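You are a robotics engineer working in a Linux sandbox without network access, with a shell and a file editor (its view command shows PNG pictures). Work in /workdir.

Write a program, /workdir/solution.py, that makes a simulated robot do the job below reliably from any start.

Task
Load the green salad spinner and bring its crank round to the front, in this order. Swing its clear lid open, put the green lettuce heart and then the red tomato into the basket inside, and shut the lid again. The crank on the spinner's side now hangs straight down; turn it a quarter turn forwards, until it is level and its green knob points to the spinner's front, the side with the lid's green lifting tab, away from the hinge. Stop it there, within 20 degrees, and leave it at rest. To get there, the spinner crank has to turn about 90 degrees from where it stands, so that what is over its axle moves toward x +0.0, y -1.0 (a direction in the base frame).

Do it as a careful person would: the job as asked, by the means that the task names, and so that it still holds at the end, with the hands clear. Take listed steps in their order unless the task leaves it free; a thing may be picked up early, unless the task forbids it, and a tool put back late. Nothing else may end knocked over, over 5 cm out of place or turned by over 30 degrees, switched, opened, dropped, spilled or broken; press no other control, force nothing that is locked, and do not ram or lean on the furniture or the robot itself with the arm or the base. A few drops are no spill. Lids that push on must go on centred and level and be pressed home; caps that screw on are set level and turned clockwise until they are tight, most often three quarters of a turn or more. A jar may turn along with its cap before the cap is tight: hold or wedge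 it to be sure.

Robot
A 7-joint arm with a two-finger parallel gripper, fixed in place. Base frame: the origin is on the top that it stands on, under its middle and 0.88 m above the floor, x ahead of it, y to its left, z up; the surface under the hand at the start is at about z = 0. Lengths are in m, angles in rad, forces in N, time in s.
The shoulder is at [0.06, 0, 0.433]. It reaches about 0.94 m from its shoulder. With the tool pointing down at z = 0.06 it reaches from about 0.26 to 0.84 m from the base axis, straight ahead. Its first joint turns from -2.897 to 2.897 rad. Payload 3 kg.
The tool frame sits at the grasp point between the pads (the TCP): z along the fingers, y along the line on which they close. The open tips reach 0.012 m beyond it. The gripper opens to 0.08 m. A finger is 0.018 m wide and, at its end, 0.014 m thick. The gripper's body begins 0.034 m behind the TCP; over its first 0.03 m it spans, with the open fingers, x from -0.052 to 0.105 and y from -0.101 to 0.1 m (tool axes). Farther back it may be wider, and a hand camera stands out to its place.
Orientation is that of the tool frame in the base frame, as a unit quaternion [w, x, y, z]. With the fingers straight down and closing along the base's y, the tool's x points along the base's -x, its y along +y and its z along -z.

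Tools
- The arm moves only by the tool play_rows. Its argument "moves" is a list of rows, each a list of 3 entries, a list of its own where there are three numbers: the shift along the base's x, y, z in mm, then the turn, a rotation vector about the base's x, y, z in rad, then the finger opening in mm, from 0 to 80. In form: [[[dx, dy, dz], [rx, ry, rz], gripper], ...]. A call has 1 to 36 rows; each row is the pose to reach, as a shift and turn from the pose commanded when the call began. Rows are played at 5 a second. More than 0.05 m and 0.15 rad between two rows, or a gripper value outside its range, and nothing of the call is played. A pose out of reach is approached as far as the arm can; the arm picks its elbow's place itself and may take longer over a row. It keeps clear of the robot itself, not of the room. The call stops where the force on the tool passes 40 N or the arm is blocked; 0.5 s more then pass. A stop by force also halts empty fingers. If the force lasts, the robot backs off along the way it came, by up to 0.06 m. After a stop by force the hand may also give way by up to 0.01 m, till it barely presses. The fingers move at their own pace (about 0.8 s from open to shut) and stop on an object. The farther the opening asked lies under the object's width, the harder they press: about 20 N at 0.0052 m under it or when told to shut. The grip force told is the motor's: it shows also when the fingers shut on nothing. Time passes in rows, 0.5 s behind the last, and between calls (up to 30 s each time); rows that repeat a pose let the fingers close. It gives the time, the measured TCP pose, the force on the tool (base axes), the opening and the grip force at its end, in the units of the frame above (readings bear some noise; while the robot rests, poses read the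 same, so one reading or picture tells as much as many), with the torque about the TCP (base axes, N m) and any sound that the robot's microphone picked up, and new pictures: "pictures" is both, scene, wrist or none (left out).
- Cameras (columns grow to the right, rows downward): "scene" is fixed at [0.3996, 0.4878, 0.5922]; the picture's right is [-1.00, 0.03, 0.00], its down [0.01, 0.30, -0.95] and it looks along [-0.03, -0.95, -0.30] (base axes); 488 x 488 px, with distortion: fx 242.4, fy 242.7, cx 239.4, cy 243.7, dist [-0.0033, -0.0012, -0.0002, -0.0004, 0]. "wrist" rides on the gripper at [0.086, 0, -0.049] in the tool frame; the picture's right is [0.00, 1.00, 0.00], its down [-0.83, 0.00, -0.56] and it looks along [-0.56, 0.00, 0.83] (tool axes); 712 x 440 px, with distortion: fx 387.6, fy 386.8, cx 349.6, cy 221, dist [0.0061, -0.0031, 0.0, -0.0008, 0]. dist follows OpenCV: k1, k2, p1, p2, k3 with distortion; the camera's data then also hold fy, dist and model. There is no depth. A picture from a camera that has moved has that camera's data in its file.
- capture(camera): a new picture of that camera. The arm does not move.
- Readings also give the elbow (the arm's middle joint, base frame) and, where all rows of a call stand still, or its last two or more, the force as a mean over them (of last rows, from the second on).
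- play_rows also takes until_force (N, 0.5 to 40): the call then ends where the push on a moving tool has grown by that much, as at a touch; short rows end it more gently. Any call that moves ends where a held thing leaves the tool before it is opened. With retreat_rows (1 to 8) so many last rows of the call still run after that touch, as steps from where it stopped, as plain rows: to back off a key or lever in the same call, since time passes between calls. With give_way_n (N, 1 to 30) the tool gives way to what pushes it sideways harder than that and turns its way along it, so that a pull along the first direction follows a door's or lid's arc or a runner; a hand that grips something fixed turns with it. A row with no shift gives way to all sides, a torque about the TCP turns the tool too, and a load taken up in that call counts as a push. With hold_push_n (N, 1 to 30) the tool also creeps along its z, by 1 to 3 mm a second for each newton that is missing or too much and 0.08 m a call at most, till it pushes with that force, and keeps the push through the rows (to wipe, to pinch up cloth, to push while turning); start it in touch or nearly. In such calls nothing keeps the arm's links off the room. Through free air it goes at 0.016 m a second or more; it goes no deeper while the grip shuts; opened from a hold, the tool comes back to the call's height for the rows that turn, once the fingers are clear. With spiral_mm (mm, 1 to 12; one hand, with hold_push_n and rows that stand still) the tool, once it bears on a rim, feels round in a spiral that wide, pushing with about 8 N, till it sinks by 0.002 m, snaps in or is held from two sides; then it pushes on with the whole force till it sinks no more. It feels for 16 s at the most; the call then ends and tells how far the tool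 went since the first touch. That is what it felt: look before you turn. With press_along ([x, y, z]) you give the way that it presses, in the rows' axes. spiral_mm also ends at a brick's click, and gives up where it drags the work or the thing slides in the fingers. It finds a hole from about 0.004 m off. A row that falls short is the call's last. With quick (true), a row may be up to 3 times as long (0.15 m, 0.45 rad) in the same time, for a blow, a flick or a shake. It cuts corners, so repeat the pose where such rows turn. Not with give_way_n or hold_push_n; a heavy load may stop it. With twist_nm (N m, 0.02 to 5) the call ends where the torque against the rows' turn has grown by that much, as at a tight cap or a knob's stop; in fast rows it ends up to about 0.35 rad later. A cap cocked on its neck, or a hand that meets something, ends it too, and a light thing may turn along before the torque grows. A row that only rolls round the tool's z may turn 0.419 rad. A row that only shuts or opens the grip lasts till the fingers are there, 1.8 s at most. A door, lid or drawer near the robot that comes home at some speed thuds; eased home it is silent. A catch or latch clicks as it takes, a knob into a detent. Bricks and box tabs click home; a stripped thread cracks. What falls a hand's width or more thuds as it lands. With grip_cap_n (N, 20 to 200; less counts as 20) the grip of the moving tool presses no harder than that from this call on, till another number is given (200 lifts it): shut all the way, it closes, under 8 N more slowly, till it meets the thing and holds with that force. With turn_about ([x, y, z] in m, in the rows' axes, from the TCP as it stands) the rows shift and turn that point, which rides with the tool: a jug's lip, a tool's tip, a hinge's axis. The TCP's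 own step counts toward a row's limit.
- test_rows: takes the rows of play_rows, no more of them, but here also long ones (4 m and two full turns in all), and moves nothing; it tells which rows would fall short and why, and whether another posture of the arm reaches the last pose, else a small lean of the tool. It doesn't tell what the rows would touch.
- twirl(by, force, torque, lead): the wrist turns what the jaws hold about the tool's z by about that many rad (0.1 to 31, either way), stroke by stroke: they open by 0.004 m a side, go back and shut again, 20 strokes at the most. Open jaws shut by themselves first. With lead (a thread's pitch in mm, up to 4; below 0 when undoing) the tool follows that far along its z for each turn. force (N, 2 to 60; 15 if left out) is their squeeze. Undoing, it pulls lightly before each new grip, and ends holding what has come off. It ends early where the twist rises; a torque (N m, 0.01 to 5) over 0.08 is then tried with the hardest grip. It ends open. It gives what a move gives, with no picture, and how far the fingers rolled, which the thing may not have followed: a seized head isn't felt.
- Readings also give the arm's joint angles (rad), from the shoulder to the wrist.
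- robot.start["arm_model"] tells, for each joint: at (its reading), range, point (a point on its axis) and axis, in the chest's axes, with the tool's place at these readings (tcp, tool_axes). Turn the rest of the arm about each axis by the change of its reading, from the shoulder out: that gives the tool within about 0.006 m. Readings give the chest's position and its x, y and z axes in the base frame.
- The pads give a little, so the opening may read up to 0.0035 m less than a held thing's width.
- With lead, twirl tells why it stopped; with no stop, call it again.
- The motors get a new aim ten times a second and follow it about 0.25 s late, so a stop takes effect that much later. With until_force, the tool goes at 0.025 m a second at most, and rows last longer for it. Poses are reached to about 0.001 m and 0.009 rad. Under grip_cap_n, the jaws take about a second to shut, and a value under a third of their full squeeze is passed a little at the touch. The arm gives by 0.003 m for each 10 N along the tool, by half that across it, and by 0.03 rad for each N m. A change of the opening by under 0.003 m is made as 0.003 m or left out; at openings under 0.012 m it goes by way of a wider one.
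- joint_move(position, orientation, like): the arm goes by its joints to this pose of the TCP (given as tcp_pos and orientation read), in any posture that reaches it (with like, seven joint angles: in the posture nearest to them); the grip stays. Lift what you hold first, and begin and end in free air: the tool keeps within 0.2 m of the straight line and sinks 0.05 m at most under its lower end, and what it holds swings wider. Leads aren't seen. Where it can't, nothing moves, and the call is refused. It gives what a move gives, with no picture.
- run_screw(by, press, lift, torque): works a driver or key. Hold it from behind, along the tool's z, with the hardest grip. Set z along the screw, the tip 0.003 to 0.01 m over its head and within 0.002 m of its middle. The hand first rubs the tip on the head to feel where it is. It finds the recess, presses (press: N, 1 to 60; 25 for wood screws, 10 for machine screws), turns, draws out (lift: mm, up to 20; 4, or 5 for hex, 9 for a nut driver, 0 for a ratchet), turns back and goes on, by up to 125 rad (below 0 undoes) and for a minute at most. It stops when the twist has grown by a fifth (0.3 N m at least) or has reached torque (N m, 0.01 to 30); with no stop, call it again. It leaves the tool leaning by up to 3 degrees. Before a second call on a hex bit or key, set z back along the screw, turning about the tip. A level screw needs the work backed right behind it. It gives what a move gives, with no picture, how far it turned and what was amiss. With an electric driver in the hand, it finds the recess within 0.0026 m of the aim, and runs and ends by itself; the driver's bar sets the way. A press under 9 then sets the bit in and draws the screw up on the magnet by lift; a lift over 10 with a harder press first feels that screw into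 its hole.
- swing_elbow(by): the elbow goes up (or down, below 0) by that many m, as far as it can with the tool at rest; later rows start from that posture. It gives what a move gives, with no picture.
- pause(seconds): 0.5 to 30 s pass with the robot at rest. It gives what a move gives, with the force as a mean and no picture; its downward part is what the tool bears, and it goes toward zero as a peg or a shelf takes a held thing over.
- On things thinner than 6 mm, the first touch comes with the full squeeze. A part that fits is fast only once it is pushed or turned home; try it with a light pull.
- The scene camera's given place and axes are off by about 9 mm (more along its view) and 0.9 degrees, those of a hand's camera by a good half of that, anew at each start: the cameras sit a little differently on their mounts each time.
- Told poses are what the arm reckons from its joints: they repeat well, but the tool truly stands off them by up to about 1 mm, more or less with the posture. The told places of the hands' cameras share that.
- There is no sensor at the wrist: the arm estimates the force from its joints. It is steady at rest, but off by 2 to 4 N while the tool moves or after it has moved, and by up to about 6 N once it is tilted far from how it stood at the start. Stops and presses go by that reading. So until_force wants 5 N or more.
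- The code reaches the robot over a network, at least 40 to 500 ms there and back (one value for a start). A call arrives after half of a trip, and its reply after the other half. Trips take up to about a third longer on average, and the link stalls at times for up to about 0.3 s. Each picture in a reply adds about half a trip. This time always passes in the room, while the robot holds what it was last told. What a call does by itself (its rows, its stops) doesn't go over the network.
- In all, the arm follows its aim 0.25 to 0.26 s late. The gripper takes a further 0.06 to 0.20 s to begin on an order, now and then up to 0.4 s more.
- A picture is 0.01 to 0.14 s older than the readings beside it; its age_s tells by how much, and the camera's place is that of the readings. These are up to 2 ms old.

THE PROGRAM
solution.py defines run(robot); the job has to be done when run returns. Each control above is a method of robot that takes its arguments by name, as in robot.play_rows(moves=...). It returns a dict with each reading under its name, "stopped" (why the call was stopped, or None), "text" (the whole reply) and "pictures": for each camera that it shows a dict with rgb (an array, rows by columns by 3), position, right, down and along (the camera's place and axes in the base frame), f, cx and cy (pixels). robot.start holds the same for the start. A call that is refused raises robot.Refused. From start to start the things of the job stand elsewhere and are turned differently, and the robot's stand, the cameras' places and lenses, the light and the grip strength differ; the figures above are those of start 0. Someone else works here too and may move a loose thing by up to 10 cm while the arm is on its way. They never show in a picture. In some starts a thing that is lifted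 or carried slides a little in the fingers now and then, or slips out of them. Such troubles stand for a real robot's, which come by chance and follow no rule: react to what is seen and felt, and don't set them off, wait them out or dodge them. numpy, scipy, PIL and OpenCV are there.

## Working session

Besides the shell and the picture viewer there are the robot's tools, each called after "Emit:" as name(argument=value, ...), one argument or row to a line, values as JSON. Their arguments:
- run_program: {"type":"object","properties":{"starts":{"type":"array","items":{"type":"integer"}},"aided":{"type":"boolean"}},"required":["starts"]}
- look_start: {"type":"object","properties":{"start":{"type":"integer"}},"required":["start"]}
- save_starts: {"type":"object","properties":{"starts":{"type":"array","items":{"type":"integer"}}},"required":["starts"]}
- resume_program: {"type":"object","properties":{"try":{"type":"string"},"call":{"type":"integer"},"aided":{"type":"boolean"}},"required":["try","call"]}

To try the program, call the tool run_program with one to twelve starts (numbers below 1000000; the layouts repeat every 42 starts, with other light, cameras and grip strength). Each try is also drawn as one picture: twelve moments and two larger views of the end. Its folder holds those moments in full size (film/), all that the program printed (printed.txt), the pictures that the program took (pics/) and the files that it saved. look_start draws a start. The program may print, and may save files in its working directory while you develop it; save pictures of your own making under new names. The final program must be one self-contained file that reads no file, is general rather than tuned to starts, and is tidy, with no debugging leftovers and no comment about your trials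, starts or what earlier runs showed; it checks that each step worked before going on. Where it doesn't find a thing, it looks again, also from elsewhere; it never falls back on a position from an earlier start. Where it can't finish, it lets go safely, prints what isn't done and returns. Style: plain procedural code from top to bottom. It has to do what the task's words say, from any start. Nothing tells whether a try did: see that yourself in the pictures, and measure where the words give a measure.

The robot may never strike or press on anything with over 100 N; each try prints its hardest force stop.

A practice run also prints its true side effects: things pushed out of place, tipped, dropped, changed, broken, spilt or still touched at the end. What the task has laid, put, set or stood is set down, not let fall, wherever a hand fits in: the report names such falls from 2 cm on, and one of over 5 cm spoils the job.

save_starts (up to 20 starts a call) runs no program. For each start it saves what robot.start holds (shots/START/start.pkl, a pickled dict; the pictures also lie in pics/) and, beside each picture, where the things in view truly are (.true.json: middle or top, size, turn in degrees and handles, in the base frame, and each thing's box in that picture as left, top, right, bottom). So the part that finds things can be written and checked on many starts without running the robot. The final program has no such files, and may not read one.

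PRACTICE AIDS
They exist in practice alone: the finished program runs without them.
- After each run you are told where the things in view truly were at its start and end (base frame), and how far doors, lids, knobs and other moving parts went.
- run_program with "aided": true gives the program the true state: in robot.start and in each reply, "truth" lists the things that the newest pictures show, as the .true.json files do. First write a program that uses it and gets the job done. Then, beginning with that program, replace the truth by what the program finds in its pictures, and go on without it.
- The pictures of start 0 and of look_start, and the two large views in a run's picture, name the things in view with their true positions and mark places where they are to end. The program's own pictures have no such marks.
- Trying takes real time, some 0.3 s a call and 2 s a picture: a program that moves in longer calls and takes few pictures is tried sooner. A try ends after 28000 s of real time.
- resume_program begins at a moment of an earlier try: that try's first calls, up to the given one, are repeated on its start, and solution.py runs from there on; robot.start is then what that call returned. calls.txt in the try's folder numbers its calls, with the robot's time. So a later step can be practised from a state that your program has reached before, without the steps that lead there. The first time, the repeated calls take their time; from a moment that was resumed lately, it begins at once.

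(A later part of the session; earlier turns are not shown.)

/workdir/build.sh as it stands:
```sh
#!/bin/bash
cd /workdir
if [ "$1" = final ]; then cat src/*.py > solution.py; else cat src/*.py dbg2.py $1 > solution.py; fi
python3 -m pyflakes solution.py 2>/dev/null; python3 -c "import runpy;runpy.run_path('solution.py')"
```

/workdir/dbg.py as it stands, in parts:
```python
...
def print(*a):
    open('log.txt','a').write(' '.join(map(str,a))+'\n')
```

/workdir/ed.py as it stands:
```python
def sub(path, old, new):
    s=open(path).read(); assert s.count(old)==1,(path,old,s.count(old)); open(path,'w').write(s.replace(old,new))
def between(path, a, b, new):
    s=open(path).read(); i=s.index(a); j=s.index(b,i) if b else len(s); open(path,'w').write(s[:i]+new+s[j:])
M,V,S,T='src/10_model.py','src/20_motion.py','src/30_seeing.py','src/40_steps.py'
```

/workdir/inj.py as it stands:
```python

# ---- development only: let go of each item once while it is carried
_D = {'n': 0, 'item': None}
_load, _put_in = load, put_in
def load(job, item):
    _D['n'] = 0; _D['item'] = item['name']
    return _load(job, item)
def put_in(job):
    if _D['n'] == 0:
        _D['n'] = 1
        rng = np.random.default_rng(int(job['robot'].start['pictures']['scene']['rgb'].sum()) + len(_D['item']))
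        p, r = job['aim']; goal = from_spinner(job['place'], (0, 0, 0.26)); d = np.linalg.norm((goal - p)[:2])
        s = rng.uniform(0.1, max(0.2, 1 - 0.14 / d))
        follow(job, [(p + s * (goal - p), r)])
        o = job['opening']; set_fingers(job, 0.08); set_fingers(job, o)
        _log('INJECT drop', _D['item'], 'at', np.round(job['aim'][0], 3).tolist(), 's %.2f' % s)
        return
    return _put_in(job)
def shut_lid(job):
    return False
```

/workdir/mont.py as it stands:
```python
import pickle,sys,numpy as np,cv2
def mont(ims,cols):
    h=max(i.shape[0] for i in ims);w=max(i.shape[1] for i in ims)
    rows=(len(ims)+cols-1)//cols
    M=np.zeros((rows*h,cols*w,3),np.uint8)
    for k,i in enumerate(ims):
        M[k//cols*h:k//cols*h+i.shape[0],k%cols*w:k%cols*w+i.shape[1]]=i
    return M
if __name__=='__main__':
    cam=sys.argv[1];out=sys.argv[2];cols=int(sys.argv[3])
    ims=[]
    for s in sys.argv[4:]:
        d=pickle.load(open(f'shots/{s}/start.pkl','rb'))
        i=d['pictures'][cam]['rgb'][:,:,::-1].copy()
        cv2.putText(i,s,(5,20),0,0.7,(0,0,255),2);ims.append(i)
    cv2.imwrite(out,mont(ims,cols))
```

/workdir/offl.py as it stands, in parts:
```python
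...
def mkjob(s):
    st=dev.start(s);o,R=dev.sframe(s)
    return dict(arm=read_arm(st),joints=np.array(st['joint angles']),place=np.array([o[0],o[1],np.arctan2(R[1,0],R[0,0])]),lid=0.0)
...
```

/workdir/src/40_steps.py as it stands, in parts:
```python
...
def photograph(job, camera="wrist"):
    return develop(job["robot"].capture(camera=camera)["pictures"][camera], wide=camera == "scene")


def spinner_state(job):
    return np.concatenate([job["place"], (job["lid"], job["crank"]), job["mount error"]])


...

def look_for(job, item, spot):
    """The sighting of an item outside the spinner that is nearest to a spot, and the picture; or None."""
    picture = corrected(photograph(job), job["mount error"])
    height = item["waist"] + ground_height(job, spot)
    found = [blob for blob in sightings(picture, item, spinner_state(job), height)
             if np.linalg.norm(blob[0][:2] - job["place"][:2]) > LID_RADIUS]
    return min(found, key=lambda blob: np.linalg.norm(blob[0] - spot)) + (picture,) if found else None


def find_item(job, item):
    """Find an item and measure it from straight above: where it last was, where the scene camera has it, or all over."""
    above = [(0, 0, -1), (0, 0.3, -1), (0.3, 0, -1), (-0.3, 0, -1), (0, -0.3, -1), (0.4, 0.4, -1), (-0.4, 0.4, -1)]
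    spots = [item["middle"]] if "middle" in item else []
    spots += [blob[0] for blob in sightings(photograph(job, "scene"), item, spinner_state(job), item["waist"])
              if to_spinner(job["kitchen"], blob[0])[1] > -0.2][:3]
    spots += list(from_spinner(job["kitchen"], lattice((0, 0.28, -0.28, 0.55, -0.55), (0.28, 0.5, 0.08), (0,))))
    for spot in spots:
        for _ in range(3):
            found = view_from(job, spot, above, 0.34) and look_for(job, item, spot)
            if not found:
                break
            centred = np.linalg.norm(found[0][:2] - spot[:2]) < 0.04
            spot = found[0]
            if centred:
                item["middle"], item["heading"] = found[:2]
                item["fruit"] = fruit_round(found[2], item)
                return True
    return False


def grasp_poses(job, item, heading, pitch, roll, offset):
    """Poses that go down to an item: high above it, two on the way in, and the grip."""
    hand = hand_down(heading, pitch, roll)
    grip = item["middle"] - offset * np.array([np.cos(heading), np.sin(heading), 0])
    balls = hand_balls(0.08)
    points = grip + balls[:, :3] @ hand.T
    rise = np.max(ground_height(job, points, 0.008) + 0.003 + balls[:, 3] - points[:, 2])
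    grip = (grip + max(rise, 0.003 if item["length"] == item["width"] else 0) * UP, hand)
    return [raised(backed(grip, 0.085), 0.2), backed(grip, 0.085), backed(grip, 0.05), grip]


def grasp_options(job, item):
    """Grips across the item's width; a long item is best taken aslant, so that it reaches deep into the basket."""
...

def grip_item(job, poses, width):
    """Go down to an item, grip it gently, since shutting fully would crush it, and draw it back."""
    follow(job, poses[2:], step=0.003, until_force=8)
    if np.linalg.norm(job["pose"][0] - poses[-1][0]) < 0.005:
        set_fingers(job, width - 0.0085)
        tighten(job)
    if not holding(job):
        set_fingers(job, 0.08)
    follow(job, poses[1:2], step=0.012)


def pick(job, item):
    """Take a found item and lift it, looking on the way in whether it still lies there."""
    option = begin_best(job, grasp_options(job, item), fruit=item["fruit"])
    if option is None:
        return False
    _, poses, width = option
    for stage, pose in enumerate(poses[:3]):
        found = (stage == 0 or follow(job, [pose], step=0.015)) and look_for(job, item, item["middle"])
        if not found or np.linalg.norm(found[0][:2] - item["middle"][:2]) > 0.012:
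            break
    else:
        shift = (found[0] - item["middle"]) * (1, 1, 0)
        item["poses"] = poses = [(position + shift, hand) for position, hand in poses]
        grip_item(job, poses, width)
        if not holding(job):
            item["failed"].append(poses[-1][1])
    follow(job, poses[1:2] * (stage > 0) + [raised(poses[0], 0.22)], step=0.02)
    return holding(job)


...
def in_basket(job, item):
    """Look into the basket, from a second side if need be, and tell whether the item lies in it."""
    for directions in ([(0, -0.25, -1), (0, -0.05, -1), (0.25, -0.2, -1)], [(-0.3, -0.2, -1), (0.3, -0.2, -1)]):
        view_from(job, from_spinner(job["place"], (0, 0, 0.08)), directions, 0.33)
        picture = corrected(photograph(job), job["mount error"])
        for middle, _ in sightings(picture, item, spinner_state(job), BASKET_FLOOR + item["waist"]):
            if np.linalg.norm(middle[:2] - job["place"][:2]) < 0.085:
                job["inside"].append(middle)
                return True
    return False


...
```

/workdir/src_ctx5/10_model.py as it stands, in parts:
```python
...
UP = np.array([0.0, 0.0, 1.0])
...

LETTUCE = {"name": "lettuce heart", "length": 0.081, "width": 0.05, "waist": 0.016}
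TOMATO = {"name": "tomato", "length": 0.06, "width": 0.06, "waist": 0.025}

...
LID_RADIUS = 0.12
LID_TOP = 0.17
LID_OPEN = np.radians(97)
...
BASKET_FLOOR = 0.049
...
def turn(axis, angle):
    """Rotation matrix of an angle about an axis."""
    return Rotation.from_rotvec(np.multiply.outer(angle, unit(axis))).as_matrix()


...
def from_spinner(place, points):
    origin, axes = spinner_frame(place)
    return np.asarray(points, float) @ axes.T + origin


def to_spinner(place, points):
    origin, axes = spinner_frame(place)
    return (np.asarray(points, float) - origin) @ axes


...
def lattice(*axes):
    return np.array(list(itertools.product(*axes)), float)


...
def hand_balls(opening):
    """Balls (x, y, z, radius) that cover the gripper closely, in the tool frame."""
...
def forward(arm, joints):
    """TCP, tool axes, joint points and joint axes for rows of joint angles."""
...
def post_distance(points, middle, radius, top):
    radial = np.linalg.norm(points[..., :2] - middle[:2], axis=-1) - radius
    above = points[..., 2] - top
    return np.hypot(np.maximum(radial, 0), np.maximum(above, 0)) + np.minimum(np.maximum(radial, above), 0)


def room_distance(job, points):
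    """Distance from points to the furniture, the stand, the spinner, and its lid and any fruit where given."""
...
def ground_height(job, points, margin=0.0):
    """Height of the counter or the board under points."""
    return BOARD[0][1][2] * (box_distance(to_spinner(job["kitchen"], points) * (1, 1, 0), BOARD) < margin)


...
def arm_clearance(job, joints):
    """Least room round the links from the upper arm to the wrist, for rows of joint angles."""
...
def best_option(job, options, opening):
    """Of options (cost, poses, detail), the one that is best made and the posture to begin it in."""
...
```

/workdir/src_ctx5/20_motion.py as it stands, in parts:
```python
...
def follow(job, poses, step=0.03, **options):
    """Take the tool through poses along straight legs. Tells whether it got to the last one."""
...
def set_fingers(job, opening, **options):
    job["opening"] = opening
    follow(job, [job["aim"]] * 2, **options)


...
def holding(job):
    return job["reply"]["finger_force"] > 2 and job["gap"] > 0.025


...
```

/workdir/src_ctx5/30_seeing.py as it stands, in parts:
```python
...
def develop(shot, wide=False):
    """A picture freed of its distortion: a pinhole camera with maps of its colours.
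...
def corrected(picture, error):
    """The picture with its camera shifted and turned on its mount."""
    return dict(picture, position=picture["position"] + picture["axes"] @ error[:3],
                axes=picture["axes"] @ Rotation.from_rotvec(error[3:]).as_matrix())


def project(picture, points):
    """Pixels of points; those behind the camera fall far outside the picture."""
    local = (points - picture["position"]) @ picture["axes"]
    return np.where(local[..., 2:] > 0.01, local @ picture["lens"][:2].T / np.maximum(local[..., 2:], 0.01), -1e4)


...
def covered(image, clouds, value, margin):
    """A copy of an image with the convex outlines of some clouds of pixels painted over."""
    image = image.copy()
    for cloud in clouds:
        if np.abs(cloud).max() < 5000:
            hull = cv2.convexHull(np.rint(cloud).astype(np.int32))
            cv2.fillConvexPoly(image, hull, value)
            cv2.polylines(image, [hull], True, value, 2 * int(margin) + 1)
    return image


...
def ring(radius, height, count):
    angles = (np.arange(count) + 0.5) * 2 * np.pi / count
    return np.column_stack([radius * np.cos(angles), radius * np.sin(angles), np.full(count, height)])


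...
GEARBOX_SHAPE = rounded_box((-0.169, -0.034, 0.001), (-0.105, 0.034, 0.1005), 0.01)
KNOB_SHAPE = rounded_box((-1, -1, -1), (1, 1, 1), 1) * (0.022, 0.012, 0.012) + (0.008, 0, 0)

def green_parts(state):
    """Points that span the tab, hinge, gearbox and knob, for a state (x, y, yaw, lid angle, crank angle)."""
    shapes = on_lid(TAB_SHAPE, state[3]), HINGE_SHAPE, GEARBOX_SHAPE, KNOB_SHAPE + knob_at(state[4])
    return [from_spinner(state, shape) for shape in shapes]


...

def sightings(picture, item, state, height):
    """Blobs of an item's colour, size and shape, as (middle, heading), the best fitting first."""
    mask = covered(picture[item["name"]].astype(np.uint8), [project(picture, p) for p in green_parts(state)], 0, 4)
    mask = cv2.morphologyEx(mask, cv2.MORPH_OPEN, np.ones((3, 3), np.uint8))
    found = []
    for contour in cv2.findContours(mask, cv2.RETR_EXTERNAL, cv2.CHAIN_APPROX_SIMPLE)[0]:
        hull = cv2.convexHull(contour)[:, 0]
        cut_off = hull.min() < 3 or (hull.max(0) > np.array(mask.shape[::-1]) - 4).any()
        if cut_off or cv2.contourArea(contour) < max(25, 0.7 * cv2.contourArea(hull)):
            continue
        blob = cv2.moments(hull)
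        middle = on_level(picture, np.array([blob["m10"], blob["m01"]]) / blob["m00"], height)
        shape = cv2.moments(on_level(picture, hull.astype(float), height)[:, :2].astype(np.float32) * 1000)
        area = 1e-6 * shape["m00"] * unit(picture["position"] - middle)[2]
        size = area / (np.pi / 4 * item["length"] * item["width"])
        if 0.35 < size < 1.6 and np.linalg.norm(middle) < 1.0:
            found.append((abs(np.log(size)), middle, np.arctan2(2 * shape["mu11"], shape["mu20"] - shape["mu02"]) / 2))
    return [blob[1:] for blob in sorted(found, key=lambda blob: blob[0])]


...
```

```bash
cd /workdir; cat offl.py; cat > t22.py <<'E'
from vis import *
exec(open('/workdir/src/20_motion.py').read());exec(open('/workdir/src/40_steps.py').read())
import time
def mk(s):
    job=mkjob(s);job.update(kitchen=job['place'].copy(),rim=LID_TOP,lid=LID_OPEN,fruit=None);job['joints']=np.array([np.arctan2(job['place'][1],job['place'][0]),-0.2,0,2.6,0,0.8,0.]);return job
OR=np.array([(-0.015,0.242),(0.065,0.282),(0.145,0.242)])
def fruit(job):
    g=lattice(np.arange(-0.035,0.036,0.003),np.arange(-0.035,0.036,0.003),(0,));r=np.linalg.norm(g,axis=1);g=g[r<0.034];g[:,2]=0.008+np.sqrt(0.035**2-r[r<0.034]**2)
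    return cKDTree(from_spinner(job['place'],np.vstack([g+(*o,0) for o in OR])))
def place_item(job,item,u,v,hd):
    m=from_spinner(job['place'],(u,v,0));m[2]=item['waist']+ground_height(job,m);h=job['place'][2]+hd
    a=np.linspace(0,6.28,24);e=np.column_stack([item['length']/2*np.cos(a),item['width']/2*np.sin(a),0*a])@turn(UP,h).T+m
    e=np.vstack([e,m]);free=room_distance(dict(job,fruit=fruit(job)),e).min()>0 and np.linalg.norm(to_spinner(job['place'],m)[:2]-OR,axis=1).min()>0.058
    return dict(item,middle=m,heading=h,failed=[]) if free else None
if __name__=='__main__':
  s=int(sys.argv[1]);job=mk(s);item=eval(sys.argv[2]);hd=np.radians(float(sys.argv[3]));F=fruit(job);out=['%s'%sys.argv[1:]]
  for v in np.arange(0.14,0.42,0.03):
    row=''
    for u in np.arange(-0.21,0.2,0.04):
        it=place_item(job,item,u,v,hd)
        if it is None:row+='      ';continue
        o,q=best_option(dict(job,fruit=F),grasp_options(job,it),0.08)
        row+='   X  ' if o is None else '%3.1f/%d '%(o[0],min(9,1000*(o[1][-1][0][2]-it['middle'][2])//2))
    out.append('%.2f %s'%(v,row))
  print('\n'.join(out),flush=True)
E
(OMP_NUM_THREADS=1 timeout 560 python3 t22.py 0 LETTUCE 5 > /tmp/a1 &  OMP_NUM_THREADS=1 timeout 560 python3 t22.py 0 LETTUCE 90 > /tmp/a2; wait); cat /tmp/a1 /tmp/a2
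```

```text
import glob,time,dev
exec(open('/workdir/src/10_model.py').read())
np.set_printoptions(precision=2,suppress=True,linewidth=200)
def mkjob(s):
    st=dev.start(s);o,R=dev.sframe(s)
    return dict(arm=read_arm(st),joints=np.array(st['joint angles']),place=np.array([o[0],o[1],np.arctan2(R[1,0],R[0,0])]),lid=0.0)
LAY=[0,1,9,10,17,27,39]
['0', 'LETTUCE', '5']
0.14 2.1/0 0.2/0 0.9/4 1.3/4 4.7/4                X  3.2/4 3.8/7       
0.17       0.2/0 0.2/4 1.1/4 2.7/4    X  3.8/4 3.3/7 1.4/4 4.5/4 3.9/7 
0.20             0.0/0 0.4/0             2.3/0 3.2/0             2.2/4 
0.23             0.0/0 0.2/0                                           
0.26             0.2/0 0.7/0                                           
0.29             0.4/0 0.0/0 2.5/0                               1.4/4 
0.32       1.8/0 0.4/0 0.0/0 1.2/0 1.9/0             2.4/3 3.0/0 0.0/4 
0.35    X  3.2/4 0.2/4 0.2/4 0.2/4 0.2/4 1.6/4 3.1/4 0.9/4 0.7/4 0.2/4 
0.38                   0.2/4 0.0/4 0.2/4 0.2/4 0.0/4 0.2/4 0.7/4 0.7/4 
0.41                   0.4/0 0.0/0 0.0/0 0.2/0 0.0/0 0.2/0 0.7/0 0.7/0 
['0', 'LETTUCE', '90']
0.14 0.7/0 0.7/0 0.7/0 0.2/0                         0.0/0 2.0/0       
0.17       1.6/0 0.7/0 0.2/0 1.4/4 4.9/7 0.9/4 0.0/0 0.7/0 3.2/4    X  
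0.20       2.4/7 0.7/0 0.7/0             1.2/0 0.7/0                X  
0.23       2.4/7 0.7/0 2.7/0                                           
0.26       2.4/7 0.2/0 3.2/0                                           
0.29       4.4/7 0.4/0 0.7/0 0.7/0                               3.1/4 
0.32       0.9/4 0.0/0 0.2/0 0.7/0 0.7/0             0.7/0 0.7/0 1.6/4 
0.35             0.2/4 0.2/4 0.4/4 0.2/0 0.9/4 0.0/2 0.0/2 0.0/2 0.2/0 
0.38             1.7/3 0.7/0 2.0/0 0.0/0 0.2/0 0.0/0 0.0/0 0.0/0 0.0/0 
0.41                X  3.4/0 2.9/0 0.0/0 0.0/0 0.0/0 0.0/0 0.0/0 0.0/0 
```

```bash
cd /workdir; grep -E "STOP" runs/029_start27/log.txt | grep "rows 18" | cut -c1-140; cat > t23.py <<'E'
from t22 import *
import re
job=mk(27);job['place']=np.array([0.538,-0.144,np.radians(45)]);balls=hand_balls(0.08)
for l in open('runs/029_start27/log.txt'):
    if 'STOP' in l and 'rows 18' in l:
        q=np.array([eval(re.search(r'q (\[.*?\])',l)[1])]);p=np.array(eval(re.search(r'p (\[.*?\])',l)[1]));_,R,_,_=forward(job['arm'],q);R=R[0]
        P=p+balls[:,:3]@R.T;ds=post_distance(to_spinner(job['place'],P),np.zeros(2),0.12,0.17)-balls[:,3];do=np.linalg.norm(P-[0.36,0.03,0.006],axis=1)-0.035-balls[:,3]
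        Rl=turn(UP,-job['place'][2])@R
        print('tcp',to_spinner(job['place'],p),'z',Rl[:,2],'y',Rl[:,1],'spinner %.1f'%(1000*ds.min()),balls[ds.argmin(),:3],to_spinner(job['place'],P[ds.argmin()]),'orange %.1f'%(1000*do.min()),balls[do.argmin(),:3],'arm %.0f'%(1000*arm_clearance(job,q)[0]))
E
python3 t23.py
```

```text
#84 play_ t 178.4 p [0.3721, -0.0579, 0.0412] q [-1.3, 0.86, 0.63, 2.58, 2.6, 0.42, -0.81] F [0.1, -0.5, 1.1] gap 0.0794 0.1 rows 18 STOP st
#128 play_ t 269.5 p [0.382, -0.0437, 0.0483] q [0.2, 0.58, -0.29, 2.69, 2.71, 0.73, 0.18] F [0.8, 0.3, 0.1] gap 0.0797 0.1 rows 18 STOP sto
#145 play_ t 304.6 p [0.3858, -0.0422, 0.0474] q [0.9, 0.79, -0.7, 2.64, 2.45, 0.66, 0.88] F [0.0, 1.0, 0.3] gap 0.0794 0.1 rows 18 STOP sto
#163 play_ t 337.4 p [0.3832, -0.0437, 0.0473] q [0.21, 0.58, -0.29, 2.68, 2.72, 0.73, 0.19] F [2.1, 0.4, 1.1] gap 0.0794 0.1 rows 18 STOP s
tcp [-0.056  0.178  0.041] z [ 0.605 -0.212 -0.768] y [-0.342 -0.94  -0.01 ] spinner 15.3 [ 0.011  0.093 -0.042] [-0.106  0.097  0.08 ] orange 11.7 [-0.004 -0.047  0.006] arm 59
tcp [-0.039  0.181  0.048] z [ 0.462 -0.284 -0.84 ] y [-0.523 -0.852  0.   ] spinner 19.4 [ 0.089  0.    -0.054] [-0.001  0.157  0.142] orange 4.2 [-0.004 -0.047  0.006] arm 62
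tcp [-0.036  0.18   0.047] z [ 0.296 -0.18  -0.938] y [-0.528 -0.849 -0.004] spinner 7.5 [ 0.011  0.093 -0.042] [-0.088  0.103  0.09 ] orange 3.8 [-0.004 -0.047  0.006] arm 67
tcp [-0.039  0.18   0.047] z [ 0.468 -0.291 -0.835] y [-0.529 -0.849 -0.001] spinner 18.7 [ 0.089  0.    -0.054] [-0.001  0.157  0.141] orange 3.9 [-0.004 -0.047  0.006] arm 61
```

```bash
cd /workdir; cat > t24.py <<'E'
from vis import *
ims=[]
for run,k,st in(('029_start33',19,(0.3315,-0.481,-0.003)),('029_start33',20,(0.3315,-0.481,-0.003)),('029_start27',23,(0.538,-0.144,np.radians(45)))):
    d=pickle.load(open(glob.glob('runs/%s/shot_%02d_*'%(run,k))[0],'rb'));p=develop(d['pic'])
    import re
    e=[l for l in open('runs/%s/log.txt'%run) if l.startswith('>> fit_spinner')][-1];e=np.array(eval(re.search(r'\]\] (\[.*?\])',e)[1]))/1000;p=corrected(p,e)
    im=p['rgb'][:,:,::-1].copy();m=p['lettuce heart']
    cv2.drawContours(im,cv2.findContours(m.astype(np.uint8),cv2.RETR_LIST,cv2.CHAIN_APPROX_NONE)[0],-1,(255,255,255),1)
    for r,z,c in((0.11,0.002,(255,0,255)),(0.11,0.026,(255,0,0))):
        for x in project(p,from_spinner(st,ring(r,z,90))):cv2.circle(im,tuple(np.int32(x).tolist()),1,c,-1)
    ims.append(im[:,:356] if k!=23 else im[:,356:])
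cv2.imwrite('my/a.png',np.hstack(ims))
E
python3 t24.py
```

```text
(no output)
```

View /workdir/my/a.png

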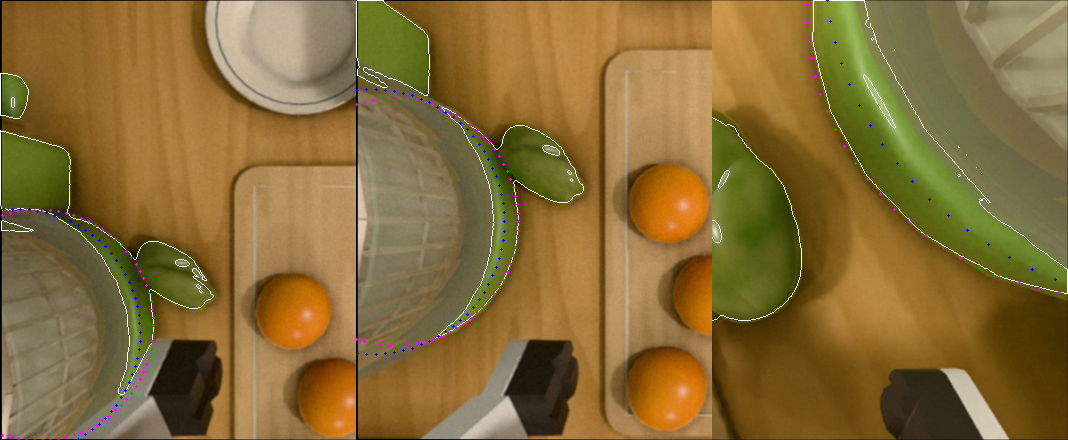

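```bash
cd /workdir; python3 - <<'E'
from ed import *
sub(S,'''    for cloud in clouds:
        if np.abs(cloud).max() < 5000:
            hull = cv2.convexHull(np.rint(cloud).astype(np.int32))
''','''    for cloud in clouds:
        ahead = cloud[np.abs(cloud).max(1) < 5000]
        if len(ahead):
            hull = cv2.convexHull(np.rint(ahead).astype(np.int32))
''')
sub(S,'''KNOB_SHAPE = ''','''FOOT_SHAPE = np.vstack([ring(0.11, 0.002, 36), ring(0.108, 0.024, 36)])
KNOB_SHAPE = ''')
sub(S,'''def sightings(picture, item, state, height):
    """Blobs of an item's colour, size and shape, as (middle, heading), the best fitting first."""
    mask = covered(picture[item["name"]].astype(np.uint8), [project(picture, p) for p in green_parts(state)], 0, 4)
''','''def sightings(picture, item, height, ignored):
    """Blobs of an item's colour, size and shape off some ignored parts, as (middle, heading), the best first."""
    mask = covered(picture[item["name"]].astype(np.uint8), [project(picture, part) for part in ignored], 0, 4)
''')
between(T,'def look_for','def find_item','''def look_for(job, item, spot):
    """The sighting of an item outside the spinner that is nearest to a spot, and the picture; or None."""
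    picture = corrected(photograph(job), job["mount error"])
    spinner = green_parts(spinner_state(job)) + [from_spinner(job["place"], FOOT_SHAPE)]
    found = [blob for blob in sightings(picture, item, item["waist"] + ground_height(job, spot), spinner)
             if np.linalg.norm(blob[0][:2] - job["place"][:2]) > LID_RADIUS]
    return min(found, key=lambda blob: np.linalg.norm(blob[0] - spot)) + (picture,) if found else None


''')
sub(T,'''    spots += [blob[0] for blob in sightings(photograph(job, "scene"), item, spinner_state(job), item["waist"])
              if to_spinner(job["kitchen"], blob[0])[1] > -0.2][:3]
''','''    afar = sightings(photograph(job, "scene"), item, item["waist"], green_parts(spinner_state(job)))
    spots += [middle for middle, _ in afar if to_spinner(job["kitchen"], middle)[1] > -0.2][:3]
''')
sub(T,'sightings(picture, item, spinner_state(job), BASKET_FLOOR + item["waist"])','sightings(picture, item, BASKET_FLOOR + item["waist"], green_parts(spinner_state(job)))')
sub(M,'"width": 0.05, "waist": 0.016}','"width": 0.05, "waist": 0.016, "opening": 0.067}')
sub(M,'"width": 0.06, "waist": 0.025}','"width": 0.06, "waist": 0.025, "opening": 0.077}')
sub(T,'''    balls = hand_balls(0.08)
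    points = grip''','''    balls = hand_balls(item["opening"])
    points = grip''')
sub(T,'''def grip_item(job, poses, width):''','''def grip_item(job, item, poses, width):''')
sub(T,'''    if not holding(job):
        set_fingers(job, 0.08)
    follow(job, poses[1:2], step=0.012)''','''    if not holding(job):
        set_fingers(job, item["opening"])
    follow(job, poses[1:2], step=0.012)''')
sub(T,'grip_item(job, poses, width)\n','grip_item(job, item, poses, width)\n')
sub(T,'''grasp_options(job, item), fruit=item["fruit"])
    if option is None:
        return False
    _, poses, width = option
''','''grasp_options(job, item), item["opening"], fruit=item["fruit"])
    if option is None:
        return False
    _, poses, width = option
    set_fingers(job, item["opening"])
''')
E
sed -i "s/grasp_options(job,it),0.08)/grasp_options(job,it),item['opening'])/" t22.py
(OMP_NUM_THREADS=1 timeout 560 python3 t22.py 0 LETTUCE 5 > /tmp/a1 &  OMP_NUM_THREADS=1 timeout 560 python3 t22.py 0 TOMATO 0 > /tmp/a2; wait); cat /tmp/a1 /tmp/a2
```

```text
['0', 'LETTUCE', '5']
0.14 1.2/0 0.2/0 1.1/0 1.3/0 4.0/4                X  3.2/0 4.4/0       
0.17       0.2/0 0.2/4 1.1/4 2.7/4    X  2.5/4 3.3/7 2.3/3 4.4/3 3.9/6 
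0.20             0.0/0 0.4/0             1.9/0 0.7/0                X  
0.23             0.0/0 0.2/0                                           
0.26             0.2/0 0.7/0                                           
0.29             0.4/0 0.0/0 2.5/0                               1.4/4 
0.32       1.8/0 0.4/0 0.0/0 0.2/0 0.9/0             0.7/0 2.1/0 0.0/4 
0.35    X  3.2/4 0.2/4 0.2/4 0.2/4 0.2/4 1.6/4 2.5/4 0.9/4 0.7/4 0.2/4 
0.38                   0.2/4 0.0/4 0.2/4 0.2/4 0.0/4 0.2/4 0.7/4 0.7/4 
0.41                   0.4/0 0.0/0 0.0/0 0.2/0 0.0/0 0.2/0 0.7/0 0.7/0 
['0', 'TOMATO', '0']
0.14 0.3/1 0.3/1 0.0/1 0.8/1                   2.2/1 0.7/1 1.7/2       
0.17 0.3/1 0.3/1 0.7/1 0.3/1 0.0/1 0.7/1 0.7/1 0.7/1 0.3/1 1.7/1 2.1/1 
0.20 1.4/1 0.3/1 0.7/1 0.0/1             0.0/1 0.0/1                X  
0.23    X  0.7/1 0.7/1 0.8/1                                           
0.26    X  0.7/1 0.5/1 0.3/1                                           
0.29    X  0.7/1 0.7/1 0.5/1 0.3/1                               0.0/1 
0.32    X  0.7/1 0.7/1 0.7/1 0.5/1 0.5/1             0.0/1 0.0/1 0.0/1 
0.35    X     X  0.8/1 0.7/1 0.5/1 0.5/1 0.3/1 0.3/1 0.3/1 0.0/1 0.0/1 
0.38             0.8/1 0.8/1 0.7/1 0.5/1 0.5/1 0.3/1 0.3/1 0.0/1 0.0/1 
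0.41             0.8/1 0.8/1 0.7/1 0.5/1 0.5/1 0.3/1 0.3/1 0.0/1 0.0/1 
```

```bash
cd /workdir; ./build.sh inj.py && echo ok
```

```text
ok
```

Emit:
run_program(
  starts=[27,33,17,35],
  aided=true,
)

```text
start 27: the program ran to its end; ended at 385 s after 160 calls; force stops 0; side effects: none; picture: runs/030_start27/film.png
truly, at the start (base frame, m): spinner lid middle [0.535, -0.14, 0.168], turned to -0.0 degrees (shut 0.0, open 100.0); lettuce heart middle [0.256, 0.002, 0.024], turned -130.0 degrees; spinner basket inside top [0.537, -0.141, 0.049], turned 135.0 degrees; tomato middle [0.184, 0.166, 0.024], turned -40.0 degrees; spinner crank middle [0.396, -0.282, 0.042], turned to 90.0 degrees (shut 0.0, open 360.0); baking powder can middle [0.614, -0.134, 0.725], turned -138.0 degrees; cocoa can middle [0.541, -0.216, 0.74], turned -134.0 degrees; waffle mix box middle [0.708, -0.028, 0.78], turned -136.0 degrees; citrus press lever middle [0.755, 0.037, 0.367], turned to -74.9 degrees (shut -75.0, open 6.0); pumpkin can middle [0.373, -0.383, 0.735], turned -130.0 degrees
truly, at the end (base frame, m): spinner lid middle [0.639, -0.245, 0.292], turned to 97.2 degrees (shut 0.0, open 100.0); lettuce heart middle [0.494, -0.015, 0.024], turned 41.0 degrees; spinner basket inside top [0.537, -0.143, 0.049], turned 135.0 degrees; tomato middle [0.184, 0.166, 0.024], turned -40.0 degrees; spinner crank middle [0.396, -0.284, 0.042], turned to 90.0 degrees (shut 0.0, open 360.0); spinner basket middle [0.537, -0.143, 0.085], turned to 450.1 degrees (shut 0.0, open 360.0); salad spinner middle [0.526, -0.168, 0.085], turned -135.0 degrees; citrus press lever middle [0.755, 0.037, 0.367], turned to -74.9 degrees (shut -75.0, open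 6.0); orange half middle [0.356, 0.019, 0.024], turned -135.0 degrees; orange half middle [0.469, 0.132, 0.024], turned -135.0 degrees; chopping board middle [0.366, 0.058, 0.004], turned -135.0 degrees; orange half middle [0.384, 0.104, 0.024], turned -135.0 degrees; lever citrus press middle [0.732, 0.06, 0.118], turned -135.0 degrees; juice glass middle [0.608, 0.212, 0.043], turned -135.0 degrees; juice glass middle [0.527, 0.265, 0.043], turned -135.0 degrees; side plate middle [0.163, -0.163, 0.011], turned -135.0 degrees
truly, parts that move: spinner lid turns from 0 (shut) to 100 (open) degrees: -0 at the start, -0 to 97.2 on the way, 97.2 at the end; spinner crank turns from 0 (shut) to 360 (open) degrees: 90 at the start, 90 to 90 on the way, 90 at the end; citrus press lever turns from -75 (shut) to 6 (open) degrees: -74.9 at the start, -74.9 to -74.9 on the way, -74.9 at the end; spinner basket turns from 0 (shut) to 360 (open) degrees: 450 at the start, 450 to 450.1 on the way, 450.1 at the end; coffee mill drawer slides from 0 (shut) to 85 (open) mm: 0 at the start, 0 to 0 on the way, 0 at the end
Not done: put the lettuce heart in, put the tomato in, shut the lid, turn the crank to the front
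calls [160, 45] cpu 84

start 33: the program ran to its end; ended at 298 s after 156 calls; force stops 0; side effects: none; picture: runs/030_start33/film.png
truly, at the start (base frame, m): spinner lid middle [0.33, -0.477, 0.168], turned to -0.0 degrees (shut 0.0, open 100.0); lettuce heart middle [0.233, -0.18, 0.024], turned -175.0 degrees; spinner basket inside top [0.33, -0.48, 0.049], turned 90.0 degrees; tomato middle [0.48, -0.087, 0.024], turned -39.0 degrees; spinner crank middle [0.13, -0.48, 0.042], turned to 90.0 degrees (shut 0.0, open 360.0); pumpkin can middle [0.043, -0.535, 0.735], turned -175.0 degrees; pumpkin can middle [0.159, -0.534, 0.735], turned -176.0 degrees; sprinkles jar middle [-0.147, -0.516, 0.73], turned -180.0 degrees; cocoa can middle [0.28, -0.535, 0.74], turned -179.0 degrees; nutmeg jar middle [-0.232, -0.517, 0.73], turned -177.0 degrees; baking powder can middle [0.389, -0.529, 0.725], turned 177.0 degrees; cloves jar middle [-0.317, -0.518, 0.73], turned 175.0 degrees
truly, at the end (base frame, m): spinner lid middle [0.33, -0.624, 0.292], turned to 96.9 degrees (shut 0.0, open 100.0); lettuce heart middle [0.346, -0.517, 0.062], turned -151.0 degrees; spinner basket inside top [0.331, -0.48, 0.049], turned 91.0 degrees; tomato middle [0.304, -0.448, 0.078], turned 134.0 degrees; spinner crank middle [0.131, -0.479, 0.042], turned to 89.8 degrees (shut 0.0, open 360.0); spinner basket middle [0.331, -0.48, 0.085], turned to 449.1 degrees (shut 0.0, open 360.0); citrus press lever middle [0.61, -0.508, 0.367], turned to -74.9 degrees (shut -75.0, open 6.0); salad spinner middle [0.304, -0.49, 0.085], turned 180.0 degrees; orange half middle [0.311, -0.24, 0.024], turned -178.0 degrees; orange half middle [0.475, -0.239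, 0.024], turned 180.0 degrees; lever citrus press middle [0.61, -0.475, 0.118], turned 180.0 degrees; orange half middle [0.371, -0.205, 0.024], turned 173.0 degrees; chopping board middle [0.35, -0.218, 0.004], turned 180.0 degrees; juice glass middle [0.63, -0.28, 0.043], turned 180.0 degrees; baking powder can middle [0.389, -0.529, 0.725], turned 177.0 degrees; juice glass middle [0.611, -0.186, 0.043], turned -179.0 degrees
truly, parts that move: spinner lid turns from 0 (shut) to 100 (open) degrees: -0 at the start, -0 to 96.9 on the way, 96.9 at the end; spinner crank turns from 0 (shut) to 360 (open) degrees: 90 at the start, 89.8 to 90 on the way, 89.8 at the end; citrus press lever turns from -75 (shut) to 6 (open) degrees: -74.9 at the start, -74.9 to -74.9 on the way, -74.9 at the end; spinner basket turns from 0 (shut) to 360 (open) degrees: 450 at the start, 449 to 450 on the way, 449.1 at the end; baking bench third drawer slides from 0 (shut) to 360 (open) mm: 0 at the start, 0 to 0 on the way, 0 at the end; baking bench second drawer slides from 0 (shut) to 360 (open) mm: 0 at the start, 0 to 0 on the way, 0 at the end; coffee mill drawer slides from 0 (shut) to 85 (open) mm: 0 at the start, 0 to 0 on the way, 0 at the end
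Not done: shut the lid, turn the crank to the front
calls [156, 38] cpu 33

start 17: the program ran to its end; ended at 319 s after 159 calls; force stops 0; side effects: none; picture: runs/030_start17/film.png
truly, at the start (base frame, m): spinner lid middle [0.477, 0.28, 0.168], turned to -0.0 degrees (shut 0.0, open 100.0); lettuce heart middle [0.18, 0.183, 0.024], turned -85.0 degrees; spinner basket inside top [0.48, 0.28, 0.049], turned 180.0 degrees; tomato middle [0.008, 0.529, 0.024], turned -49.0 degrees; spinner crank middle [0.48, 0.081, 0.042], turned to 90.0 degrees (shut 0.0, open 360.0); baking powder can middle [0.529, 0.339, 0.725], turned -93.0 degrees; cocoa can middle [0.535, 0.23, 0.74], turned -89.0 degrees; pumpkin can middle [0.533, 0.11, 0.735], turned -86.0 degrees; waffle mix box middle [0.52, 0.48, 0.78], turned -91.0 degrees; pumpkin can middle [0.535, -0.007, 0.735], turned -85.0 degrees; corn starch box middle [0.521, 0.633, 0.75], turned -93.0 degrees; citrus press lever middle [0.508, 0.56, 0.367], turned to -74.9 degrees (shut -75.0, open 6.0); vanilla bottle middle [0.516, -0.113, 0.735], turned -95.0 degrees
truly, at the end (base frame, m): spinner lid middle [0.623, 0.279, 0.292], turned to 96.9 degrees (shut 0.0, open 100.0); lettuce heart middle [0.491, 0.239, 0.062], turned -150.0 degrees; spinner basket inside top [0.479, 0.279, 0.049], turned 180.0 degrees; tomato middle [0.479, 0.316, 0.079], turned -1.0 degrees; spinner crank middle [0.48, 0.079, 0.042], turned to 90.1 degrees (shut 0.0, open 360.0); spinner basket middle [0.479, 0.279, 0.085], turned to 450.4 degrees (shut 0.0, open 360.0); salad spinner middle [0.49, 0.253, 0.085], turned -90.0 degrees; orange half middle [0.238, 0.265, 0.024], turned -90.0 degrees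; chopping board middle [0.218, 0.3, 0.004], turned -90.0 degrees; orange half middle [0.262, 0.422, 0.024], turned -95.0 degrees; orange half middle [0.198, 0.345, 0.024], turned -90.0 degrees; lever citrus press middle [0.475, 0.56, 0.118], turned -90.0 degrees; baking powder can middle [0.529, 0.339, 0.725], turned -93.0 degrees; cocoa can middle [0.535, 0.23, 0.74], turned -89.0 degrees; pumpkin can middle [0.533, 0.11, 0.735], turned -86.0 degrees; side plate middle [0.23, 0.0, 0.011], turned -90.0 degrees
truly, parts that move: spinner lid turns from 0 (shut) to 100 (open) degrees: -0 at the start, -0 to 96.9 on the way, 96.9 at the end; spinner crank turns from 0 (shut) to 360 (open) degrees: 90 at the start, 90 to 90.1 on the way, 90.1 at the end; citrus press lever turns from -75 (shut) to 6 (open) degrees: -74.9 at the start, -74.9 to -74.9 on the way, -74.9 at the end; spinner basket turns from 0 (shut) to 360 (open) degrees: 450 at the start, 450 to 450.7 on the way, 450.4 at the end; coffee mill drawer slides from 0 (shut) to 85 (open) mm: 0 at the start, 0 to 0 on the way, 0 at the end
Not done: shut the lid, turn the crank to the front
calls [159, 41] cpu 37

start 35: the program ran to its end; ended at 398 s after 235 calls; force stops 0; side effects: lettuce broken; picture: runs/030_start35/film.png
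truly, at the start (base frame, m): spinner lid middle [0.33, -0.477, 0.168], turned to -0.0 degrees (shut 0.0, open 100.0); lettuce heart middle [0.233, -0.18, 0.024], turned -175.0 degrees; spinner basket inside top [0.33, -0.48, 0.049], turned 90.0 degrees; tomato middle [0.344, 0.016, 0.024], turned 10.0 degrees; spinner crank middle [0.13, -0.48, 0.042], turned to 90.0 degrees (shut 0.0, open 360.0); pumpkin can middle [0.043, -0.535, 0.735], turned -175.0 degrees; sprinkles jar middle [-0.147, -0.516, 0.73], turned -180.0 degrees; pumpkin can middle [0.159, -0.534, 0.735], turned -176.0 degrees; cocoa can middle [0.28, -0.535, 0.74], turned -179.0 degrees
truly, at the end (base frame, m): spinner lid middle [0.328, -0.624, 0.292], turned to 97.0 degrees (shut 0.0, open 100.0); lettuce heart middle [0.344, -0.538, 0.062], turned 37.0 degrees; spinner basket inside top [0.328, -0.481, 0.049], turned 90.0 degrees; tomato middle [0.49, -0.378, 0.024], turned 156.0 degrees; spinner crank middle [0.129, -0.48, 0.042], turned to 89.9 degrees (shut 0.0, open 360.0); citrus press lever middle [0.61, -0.508, 0.367], turned to -74.9 degrees (shut -75.0, open 6.0); juice glass middle [0.63, -0.28, 0.043], turned 180.0 degrees; orange half middle [0.475, -0.237, 0.024], turned 180.0 degrees; lever citrus press middle [0.61, -0.475, 0.118], turned 180.0 degrees; spinner basket middle [0.328, -0.481, 0.085], turned to 449.4 degrees (shut 0.0, open 360.0); juice glass middle [0.61, -0.185, 0.043], turned 180.0 degrees; orange half middle [0.395, -0.197, 0.024], turned 180.0 degrees; chopping board middle [0.35, -0.217, 0.004], turned 180.0 degrees; orange half middle [0.313, -0.235, 0.024], turned -180.0 degrees; salad spinner middle [0.302, -0.49, 0.085], turned 180.0 degrees;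 batter jug middle [0.752, -0.203, 0.055], turned 160.0 degrees
truly, parts that move: spinner lid turns from 0 (shut) to 100 (open) degrees: -0 at the start, -0 to 97 on the way, 97 at the end; spinner crank turns from 0 (shut) to 360 (open) degrees: 90 at the start, 89.9 to 90 on the way, 89.9 at the end; citrus press lever turns from -75 (shut) to 6 (open) degrees: -74.9 at the start, -74.9 to -74.9 on the way, -74.9 at the end; spinner basket turns from 0 (shut) to 360 (open) degrees: 450 at the start, 449.4 to 450.1 on the way, 449.4 at the end; baking bench third drawer slides from 0 (shut) to 360 (open) mm: 0 at the start, 0 to 0 on the way, 0 at the end; coffee mill drawer slides from 0 (shut) to 85 (open) mm: 0 at the start, 0 to 0 on the way, 0 at the end; baking bench second drawer slides from 0 (shut) to 360 (open) mm: 0 at the start, 0 to 0 on the way, 0 at the end
Not done: put the tomato in, shut the lid, turn the crank to the front
calls [235, 67] cpu 66
```

```bash
cd /workdir; for s in 27 35; do echo "=== $s"; sed -n '/INJECT/,$p' runs/030_start$s/log.txt | grep -E "^>>|INJECT|STOP|gap 0.0[2-5]" | grep -vE "plan_route [12]|look_for \(|joint t" | sed -E 's/ q \[[^]]*\]//; s/ cpu.*//; s/lettuce heart/L/; s/\{.*//; s/play_ //; s/ F \[[^]]*\]//; s/stopped in.*//' | cut -c1-130 | awk '!(/best_option cost/ && p~/best_option cost/){print} {p=$0}' | head -${N:-52}; done
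```

```text
=== 27
INJECT drop L at [0.388, -0.029, 0.236] s 0.40
>> best_option cost 0.27
>> in_basket False L est [0.256, 0.0, 0.024] hd 57 true [0.407, -0.057, 0.023] yaw -149.0 tilt 74
>> best_option cost 0.45
>> look_for None L est [0.256, 0.0, 0.024] hd 57 true [0.407, -0.057, 0.023] yaw -149.0 tilt 74
>> best_option cost 0.17
>> find_item True L est [0.407, -0.055, 0.016] hd 36 true [0.407, -0.057, 0.023] yaw -149.0 tilt 74
>> best_option cost 3.18
#91 t 189.3 p [0.3861, -0.0663, 0.0252] gap 0.0355 0.0 rows 2  
#92 t 190.7 p [0.3861, -0.0663, 0.0252] gap 0.031 3.5 rows 2  
#93 t 192.1 p [0.3861, -0.0663, 0.0252] gap 0.03 5.7 rows 2  
#94 t 194.6 p [0.3307, -0.0933, 0.0841] gap 0.0298 4.2 rows 8  
#95 t 197.1 p [0.3304, -0.0933, 0.2201] gap 0.0298 4.7 rows 8  
>> pick True L est [0.407, -0.055, 0.016] hd 36 true [0.353, -0.081, 0.218] yaw -158.0 tilt 77
>> best_option cost 0.00
>> plan_route NO ROUTE
>> best_option cost 0.00
>> plan_route NO ROUTE
>> best_option cost 0.00
>> plan_route NO ROUTE
>> best_option cost 0.00
>> plan_route NO ROUTE
>> put_in None est [0.5383, -0.1441, 0.7831] lid 96.8 crank 0.1 ERR 1.7 -1.5 yaw -0.1 lid -0.4 crank 0.1
>> best_option cost 0.22
>> fit_spinner [[6, 5, 6, 0]] [-2.2, -1.2, 6.3, 0.5, -6.8, 0.4]
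>> fit_spinner [[0, 3, 7, 0]] [-2.2, -1.2, 6.3, 0.5, -6.8, 0.4]
>> fit_spinner [[0, 3, 7, 0]] [-2.2, -1.2, 6.3, 0.5, -6.8, 0.4]
>> fit_spinner [[0, 3, 7, 0]] [-2.2, -1.2, 6.3, 0.5, -6.8, 0.4]
>> fit_spinner [[4, 4, 6, 0]] [-2.2, -1.2, 6.3, 0.5, -6.8, 0.4]
>> fit_spinner [[0, 3, 7, 0]] [-2.2, -1.2, 6.3, 0.5, -6.8, 0.4]
>> best_option cost 0.48
>> fit_spinner [[6, 5, 0, 0]] [-2.2, -1.2, 6.3, 0.5, -6.8, 0.4]
>> fit_spinner [[0, 5, 1, 0]] [-2.2, -1.2, 6.3, 0.5, -6.8, 0.4]
>> fit_spinner [[9, 0, 6, 0]] [-2.2, -1.2, 6.3, 0.5, -6.8, 0.4]
>> fit_spinner [[4, 4, 3, 1]] [-2.2, -1.2, 6.3, 0.5, -6.8, 0.4]
>> fit_spinner [[3, 4, 1, 0]] [-2.2, -1.2, 6.3, 0.5, -6.8, 0.4]
>> fit_spinner [[1, 0, 0, 3]] [-2.2, -1.2, 6.3, 0.5, -6.8, 0.4]
>> best_option cost 0.02
>> fit_spinner [[3, 1, 29, 23]] [-2.2, -1.2, 6.3, 0.5, -6.8, 0.4]
>> fit_spinner [[10, 0, 32, 26]] [-2.2, -1.2, 6.3, 0.5, -6.8, 0.4]
>> fit_spinner [[4, 1, 31, 26]] [-2.2, -1.2, 6.3, 0.5, -6.8, 0.4]
>> fit_spinner [[10, 0, 29, 26]] [-2.2, -1.2, 6.3, 0.5, -6.8, 0.4]
>> fit_spinner [[0, 1, 30, 26]] [-2.2, -1.2, 6.3, 0.5, -6.8, 0.4]
>> fit_spinner [[4, 0, 29, 26]] [-2.2, -1.2, 6.3, 0.5, -6.8, 0.4]
>> survey None est [0.5383, -0.1441, 0.7831] lid 96.8 crank 0.1 ERR 1.7 -1.5 yaw -0.1 lid -0.4 crank 0.1
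>> best_option cost 0.05
>> fit_spinner [[5, 0, 2, 9]] [-2.2, -1.2, 6.3, 0.5, -6.8, 0.4]
>> fit_spinner [[0, 5, 1, 4]] [-2.2, -1.2, 6.3, 0.5, -6.8, 0.4]
>> fit_spinner [[6, 1, 2, 9]] [-2.2, -1.2, 6.3, 0.5, -6.8, 0.4]
>> fit_spinner [[7, 1, 2, 8]] [-2.2, -1.2, 6.3, 0.5, -6.8, 0.4]
>> fit_spinner [[5, 8, 1, 3]] [-2.2, -1.2, 6.3, 0.5, -6.8, 0.4]
>> fit_spinner [[4, 1, 2, 9]] [-2.2, -1.2, 6.3, 0.5, -6.8, 0.4]
=== 35
INJECT drop L at [0.306, -0.314, 0.238] s 0.46
>> best_option cost 0.23
>> in_basket False L est [0.231, -0.181, 0.024] hd 13 true [0.366, -0.321, 0.013] yaw -4.0 tilt 139
>> best_option cost 0.25
>> find_item True L est [0.367, -0.323, 0.016] hd -18 true [0.366, -0.321, 0.013] yaw -4.0 tilt 139
>> best_option cost 5.76
#89 t 164.1 p [0.3545, -0.308, 0.0303] gap 0.0378 0.1 rows 2  
#90 t 165.2 p [0.3544, -0.3079, 0.0306] gap 0.0351 0.5 rows 2  
#91 t 166.3 p [0.3544, -0.3078, 0.0305] gap 0.032 2.3 rows 2  
#92 t 167.3 p [0.3542, -0.3077, 0.0309] gap 0.0296 5.9 rows 2  
#93 t 168.2 p [0.3493, -0.3001, 0.0439] gap 0.0277 0.1 rows 8 STOP 
#94 t 170.9 p [0.3275, -0.2682, 0.2193] gap 0.0277 0.1 rows 10  
>> pick False L est [0.367, -0.323, 0.016] hd -18 true [0.372, -0.322, 0.013] yaw -18.0 tilt 139
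>> best_option cost 0.18
>> find_item True L est [0.374, -0.322, 0.016] hd -31 true [0.372, -0.322, 0.013] yaw -18.0 tilt 139
>> best_option cost 4.63
#109 t 196.2 p [0.3707, -0.3173, 0.0299] gap 0.0417 0.2 rows 2  
#110 t 197.4 p [0.3704, -0.3173, 0.031] gap 0.0382 1.3 rows 2  
#111 t 198.7 p [0.3705, -0.3172, 0.0315] gap 0.0359 8.1 rows 2  
#112 t 199.6 p [0.3672, -0.3073, 0.0451] gap 0.0331 0.1 rows 8 STOP 
#113 t 202.3 p [0.3539, -0.2726, 0.22] gap 0.0331 0.1 rows 10  
>> pick False L est [0.374, -0.322, 0.016] hd -31 true [0.377, -0.326, 0.013] yaw -32.0 tilt 139
>> best_option cost 0.17
>> find_item True L est [0.378, -0.328, 0.016] hd -47 true [0.377, -0.326, 0.013] yaw -32.0 tilt 139
>> best_option cost 2.82
#125 t 220.6 p [0.3715, -0.3119, 0.0365] gap 0.0667 0.2 rows 18 STOP 
>> pick False L est [0.378, -0.328, 0.016] hd -47 true [0.377, -0.326, 0.013] yaw -32.0 tilt 139
>> best_option cost 0.17
>> find_item True L est [0.379, -0.327, 0.016] hd -47 true [0.377, -0.326, 0.013] yaw -32.0 tilt 139
>> best_option cost 2.71
#141 t 246.0 p [0.3751, -0.3202, 0.018] gap 0.0433 5.4 rows 2  
#142 t 247.8 p [0.3751, -0.3202, 0.018] gap 0.041 11.9 rows 2  
#143 t 248.8 p [0.3701, -0.3053, 0.0354] gap 0.0371 0.1 rows 8 STOP 
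#144 t 251.7 p [0.3573, -0.2683, 0.2196] gap 0.0371 0.1 rows 11  
>> pick False L est [0.379, -0.327, 0.016] hd -47 true [0.378, -0.328, 0.013] yaw -44.0 tilt 136
>> best_option cost 0.18
>> find_item True L est [0.38, -0.329, 0.016] hd -60 true [0.378, -0.328, 0.013] yaw -44.0 tilt 136
>> best_option cost 2.91
#157 t 274.2 p [0.3777, -0.3207, 0.0177] gap 0.0413 0.1 rows 2 STOP 
#158 t 275.5 p [0.3777, -0.3207, 0.0178] gap 0.0394 5.5 rows 2  
#159 t 277.8 p [0.3711, -0.2594, 0.0762] gap 0.0394 6.2 rows 8  
#160 t 280.2 p [0.3719, -0.2598, 0.2206] gap 0.0394 5.9 rows 9  
>> pick True L est [0.38, -0.329, 0.016] hd -60 true [0.371, -0.271, 0.216] yaw -58.0 tilt 138
>> best_option cost 0.00
#164 t 290.6 p [0.3447, -0.5143, 0.2201] gap 0.0394 5.7 rows 3  
#165 t 294.4 p [0.3448, -0.5137, 0.1396] gap 0.0394 5.1 rows 16  
#166 t 299.7 p [0.3453, -0.5145, 0.0962] gap 0.0394 6.3 rows 23  
#167 t 301.0 p [0.3445, -0.5136, 0.0952] gap 0.0515 0.0 rows 2  
#168 t 304.5 p [0.3444, -0.5134, 0.2602] gap 0.0515 0.1 rows 14  
>> put_in None est [0.3285, -0.4819, -0.0015] lid 96.6 crank -0.7 ERR 0.5 -1.9 yaw -0.1 lid -0.4 crank -0.6
>> best_option cost 0.18
>> in_basket True L est [0.38, -0.329, 0.016] hd -60 true [0.344, -0.538, 0.062] yaw 37.0 tilt 165
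```

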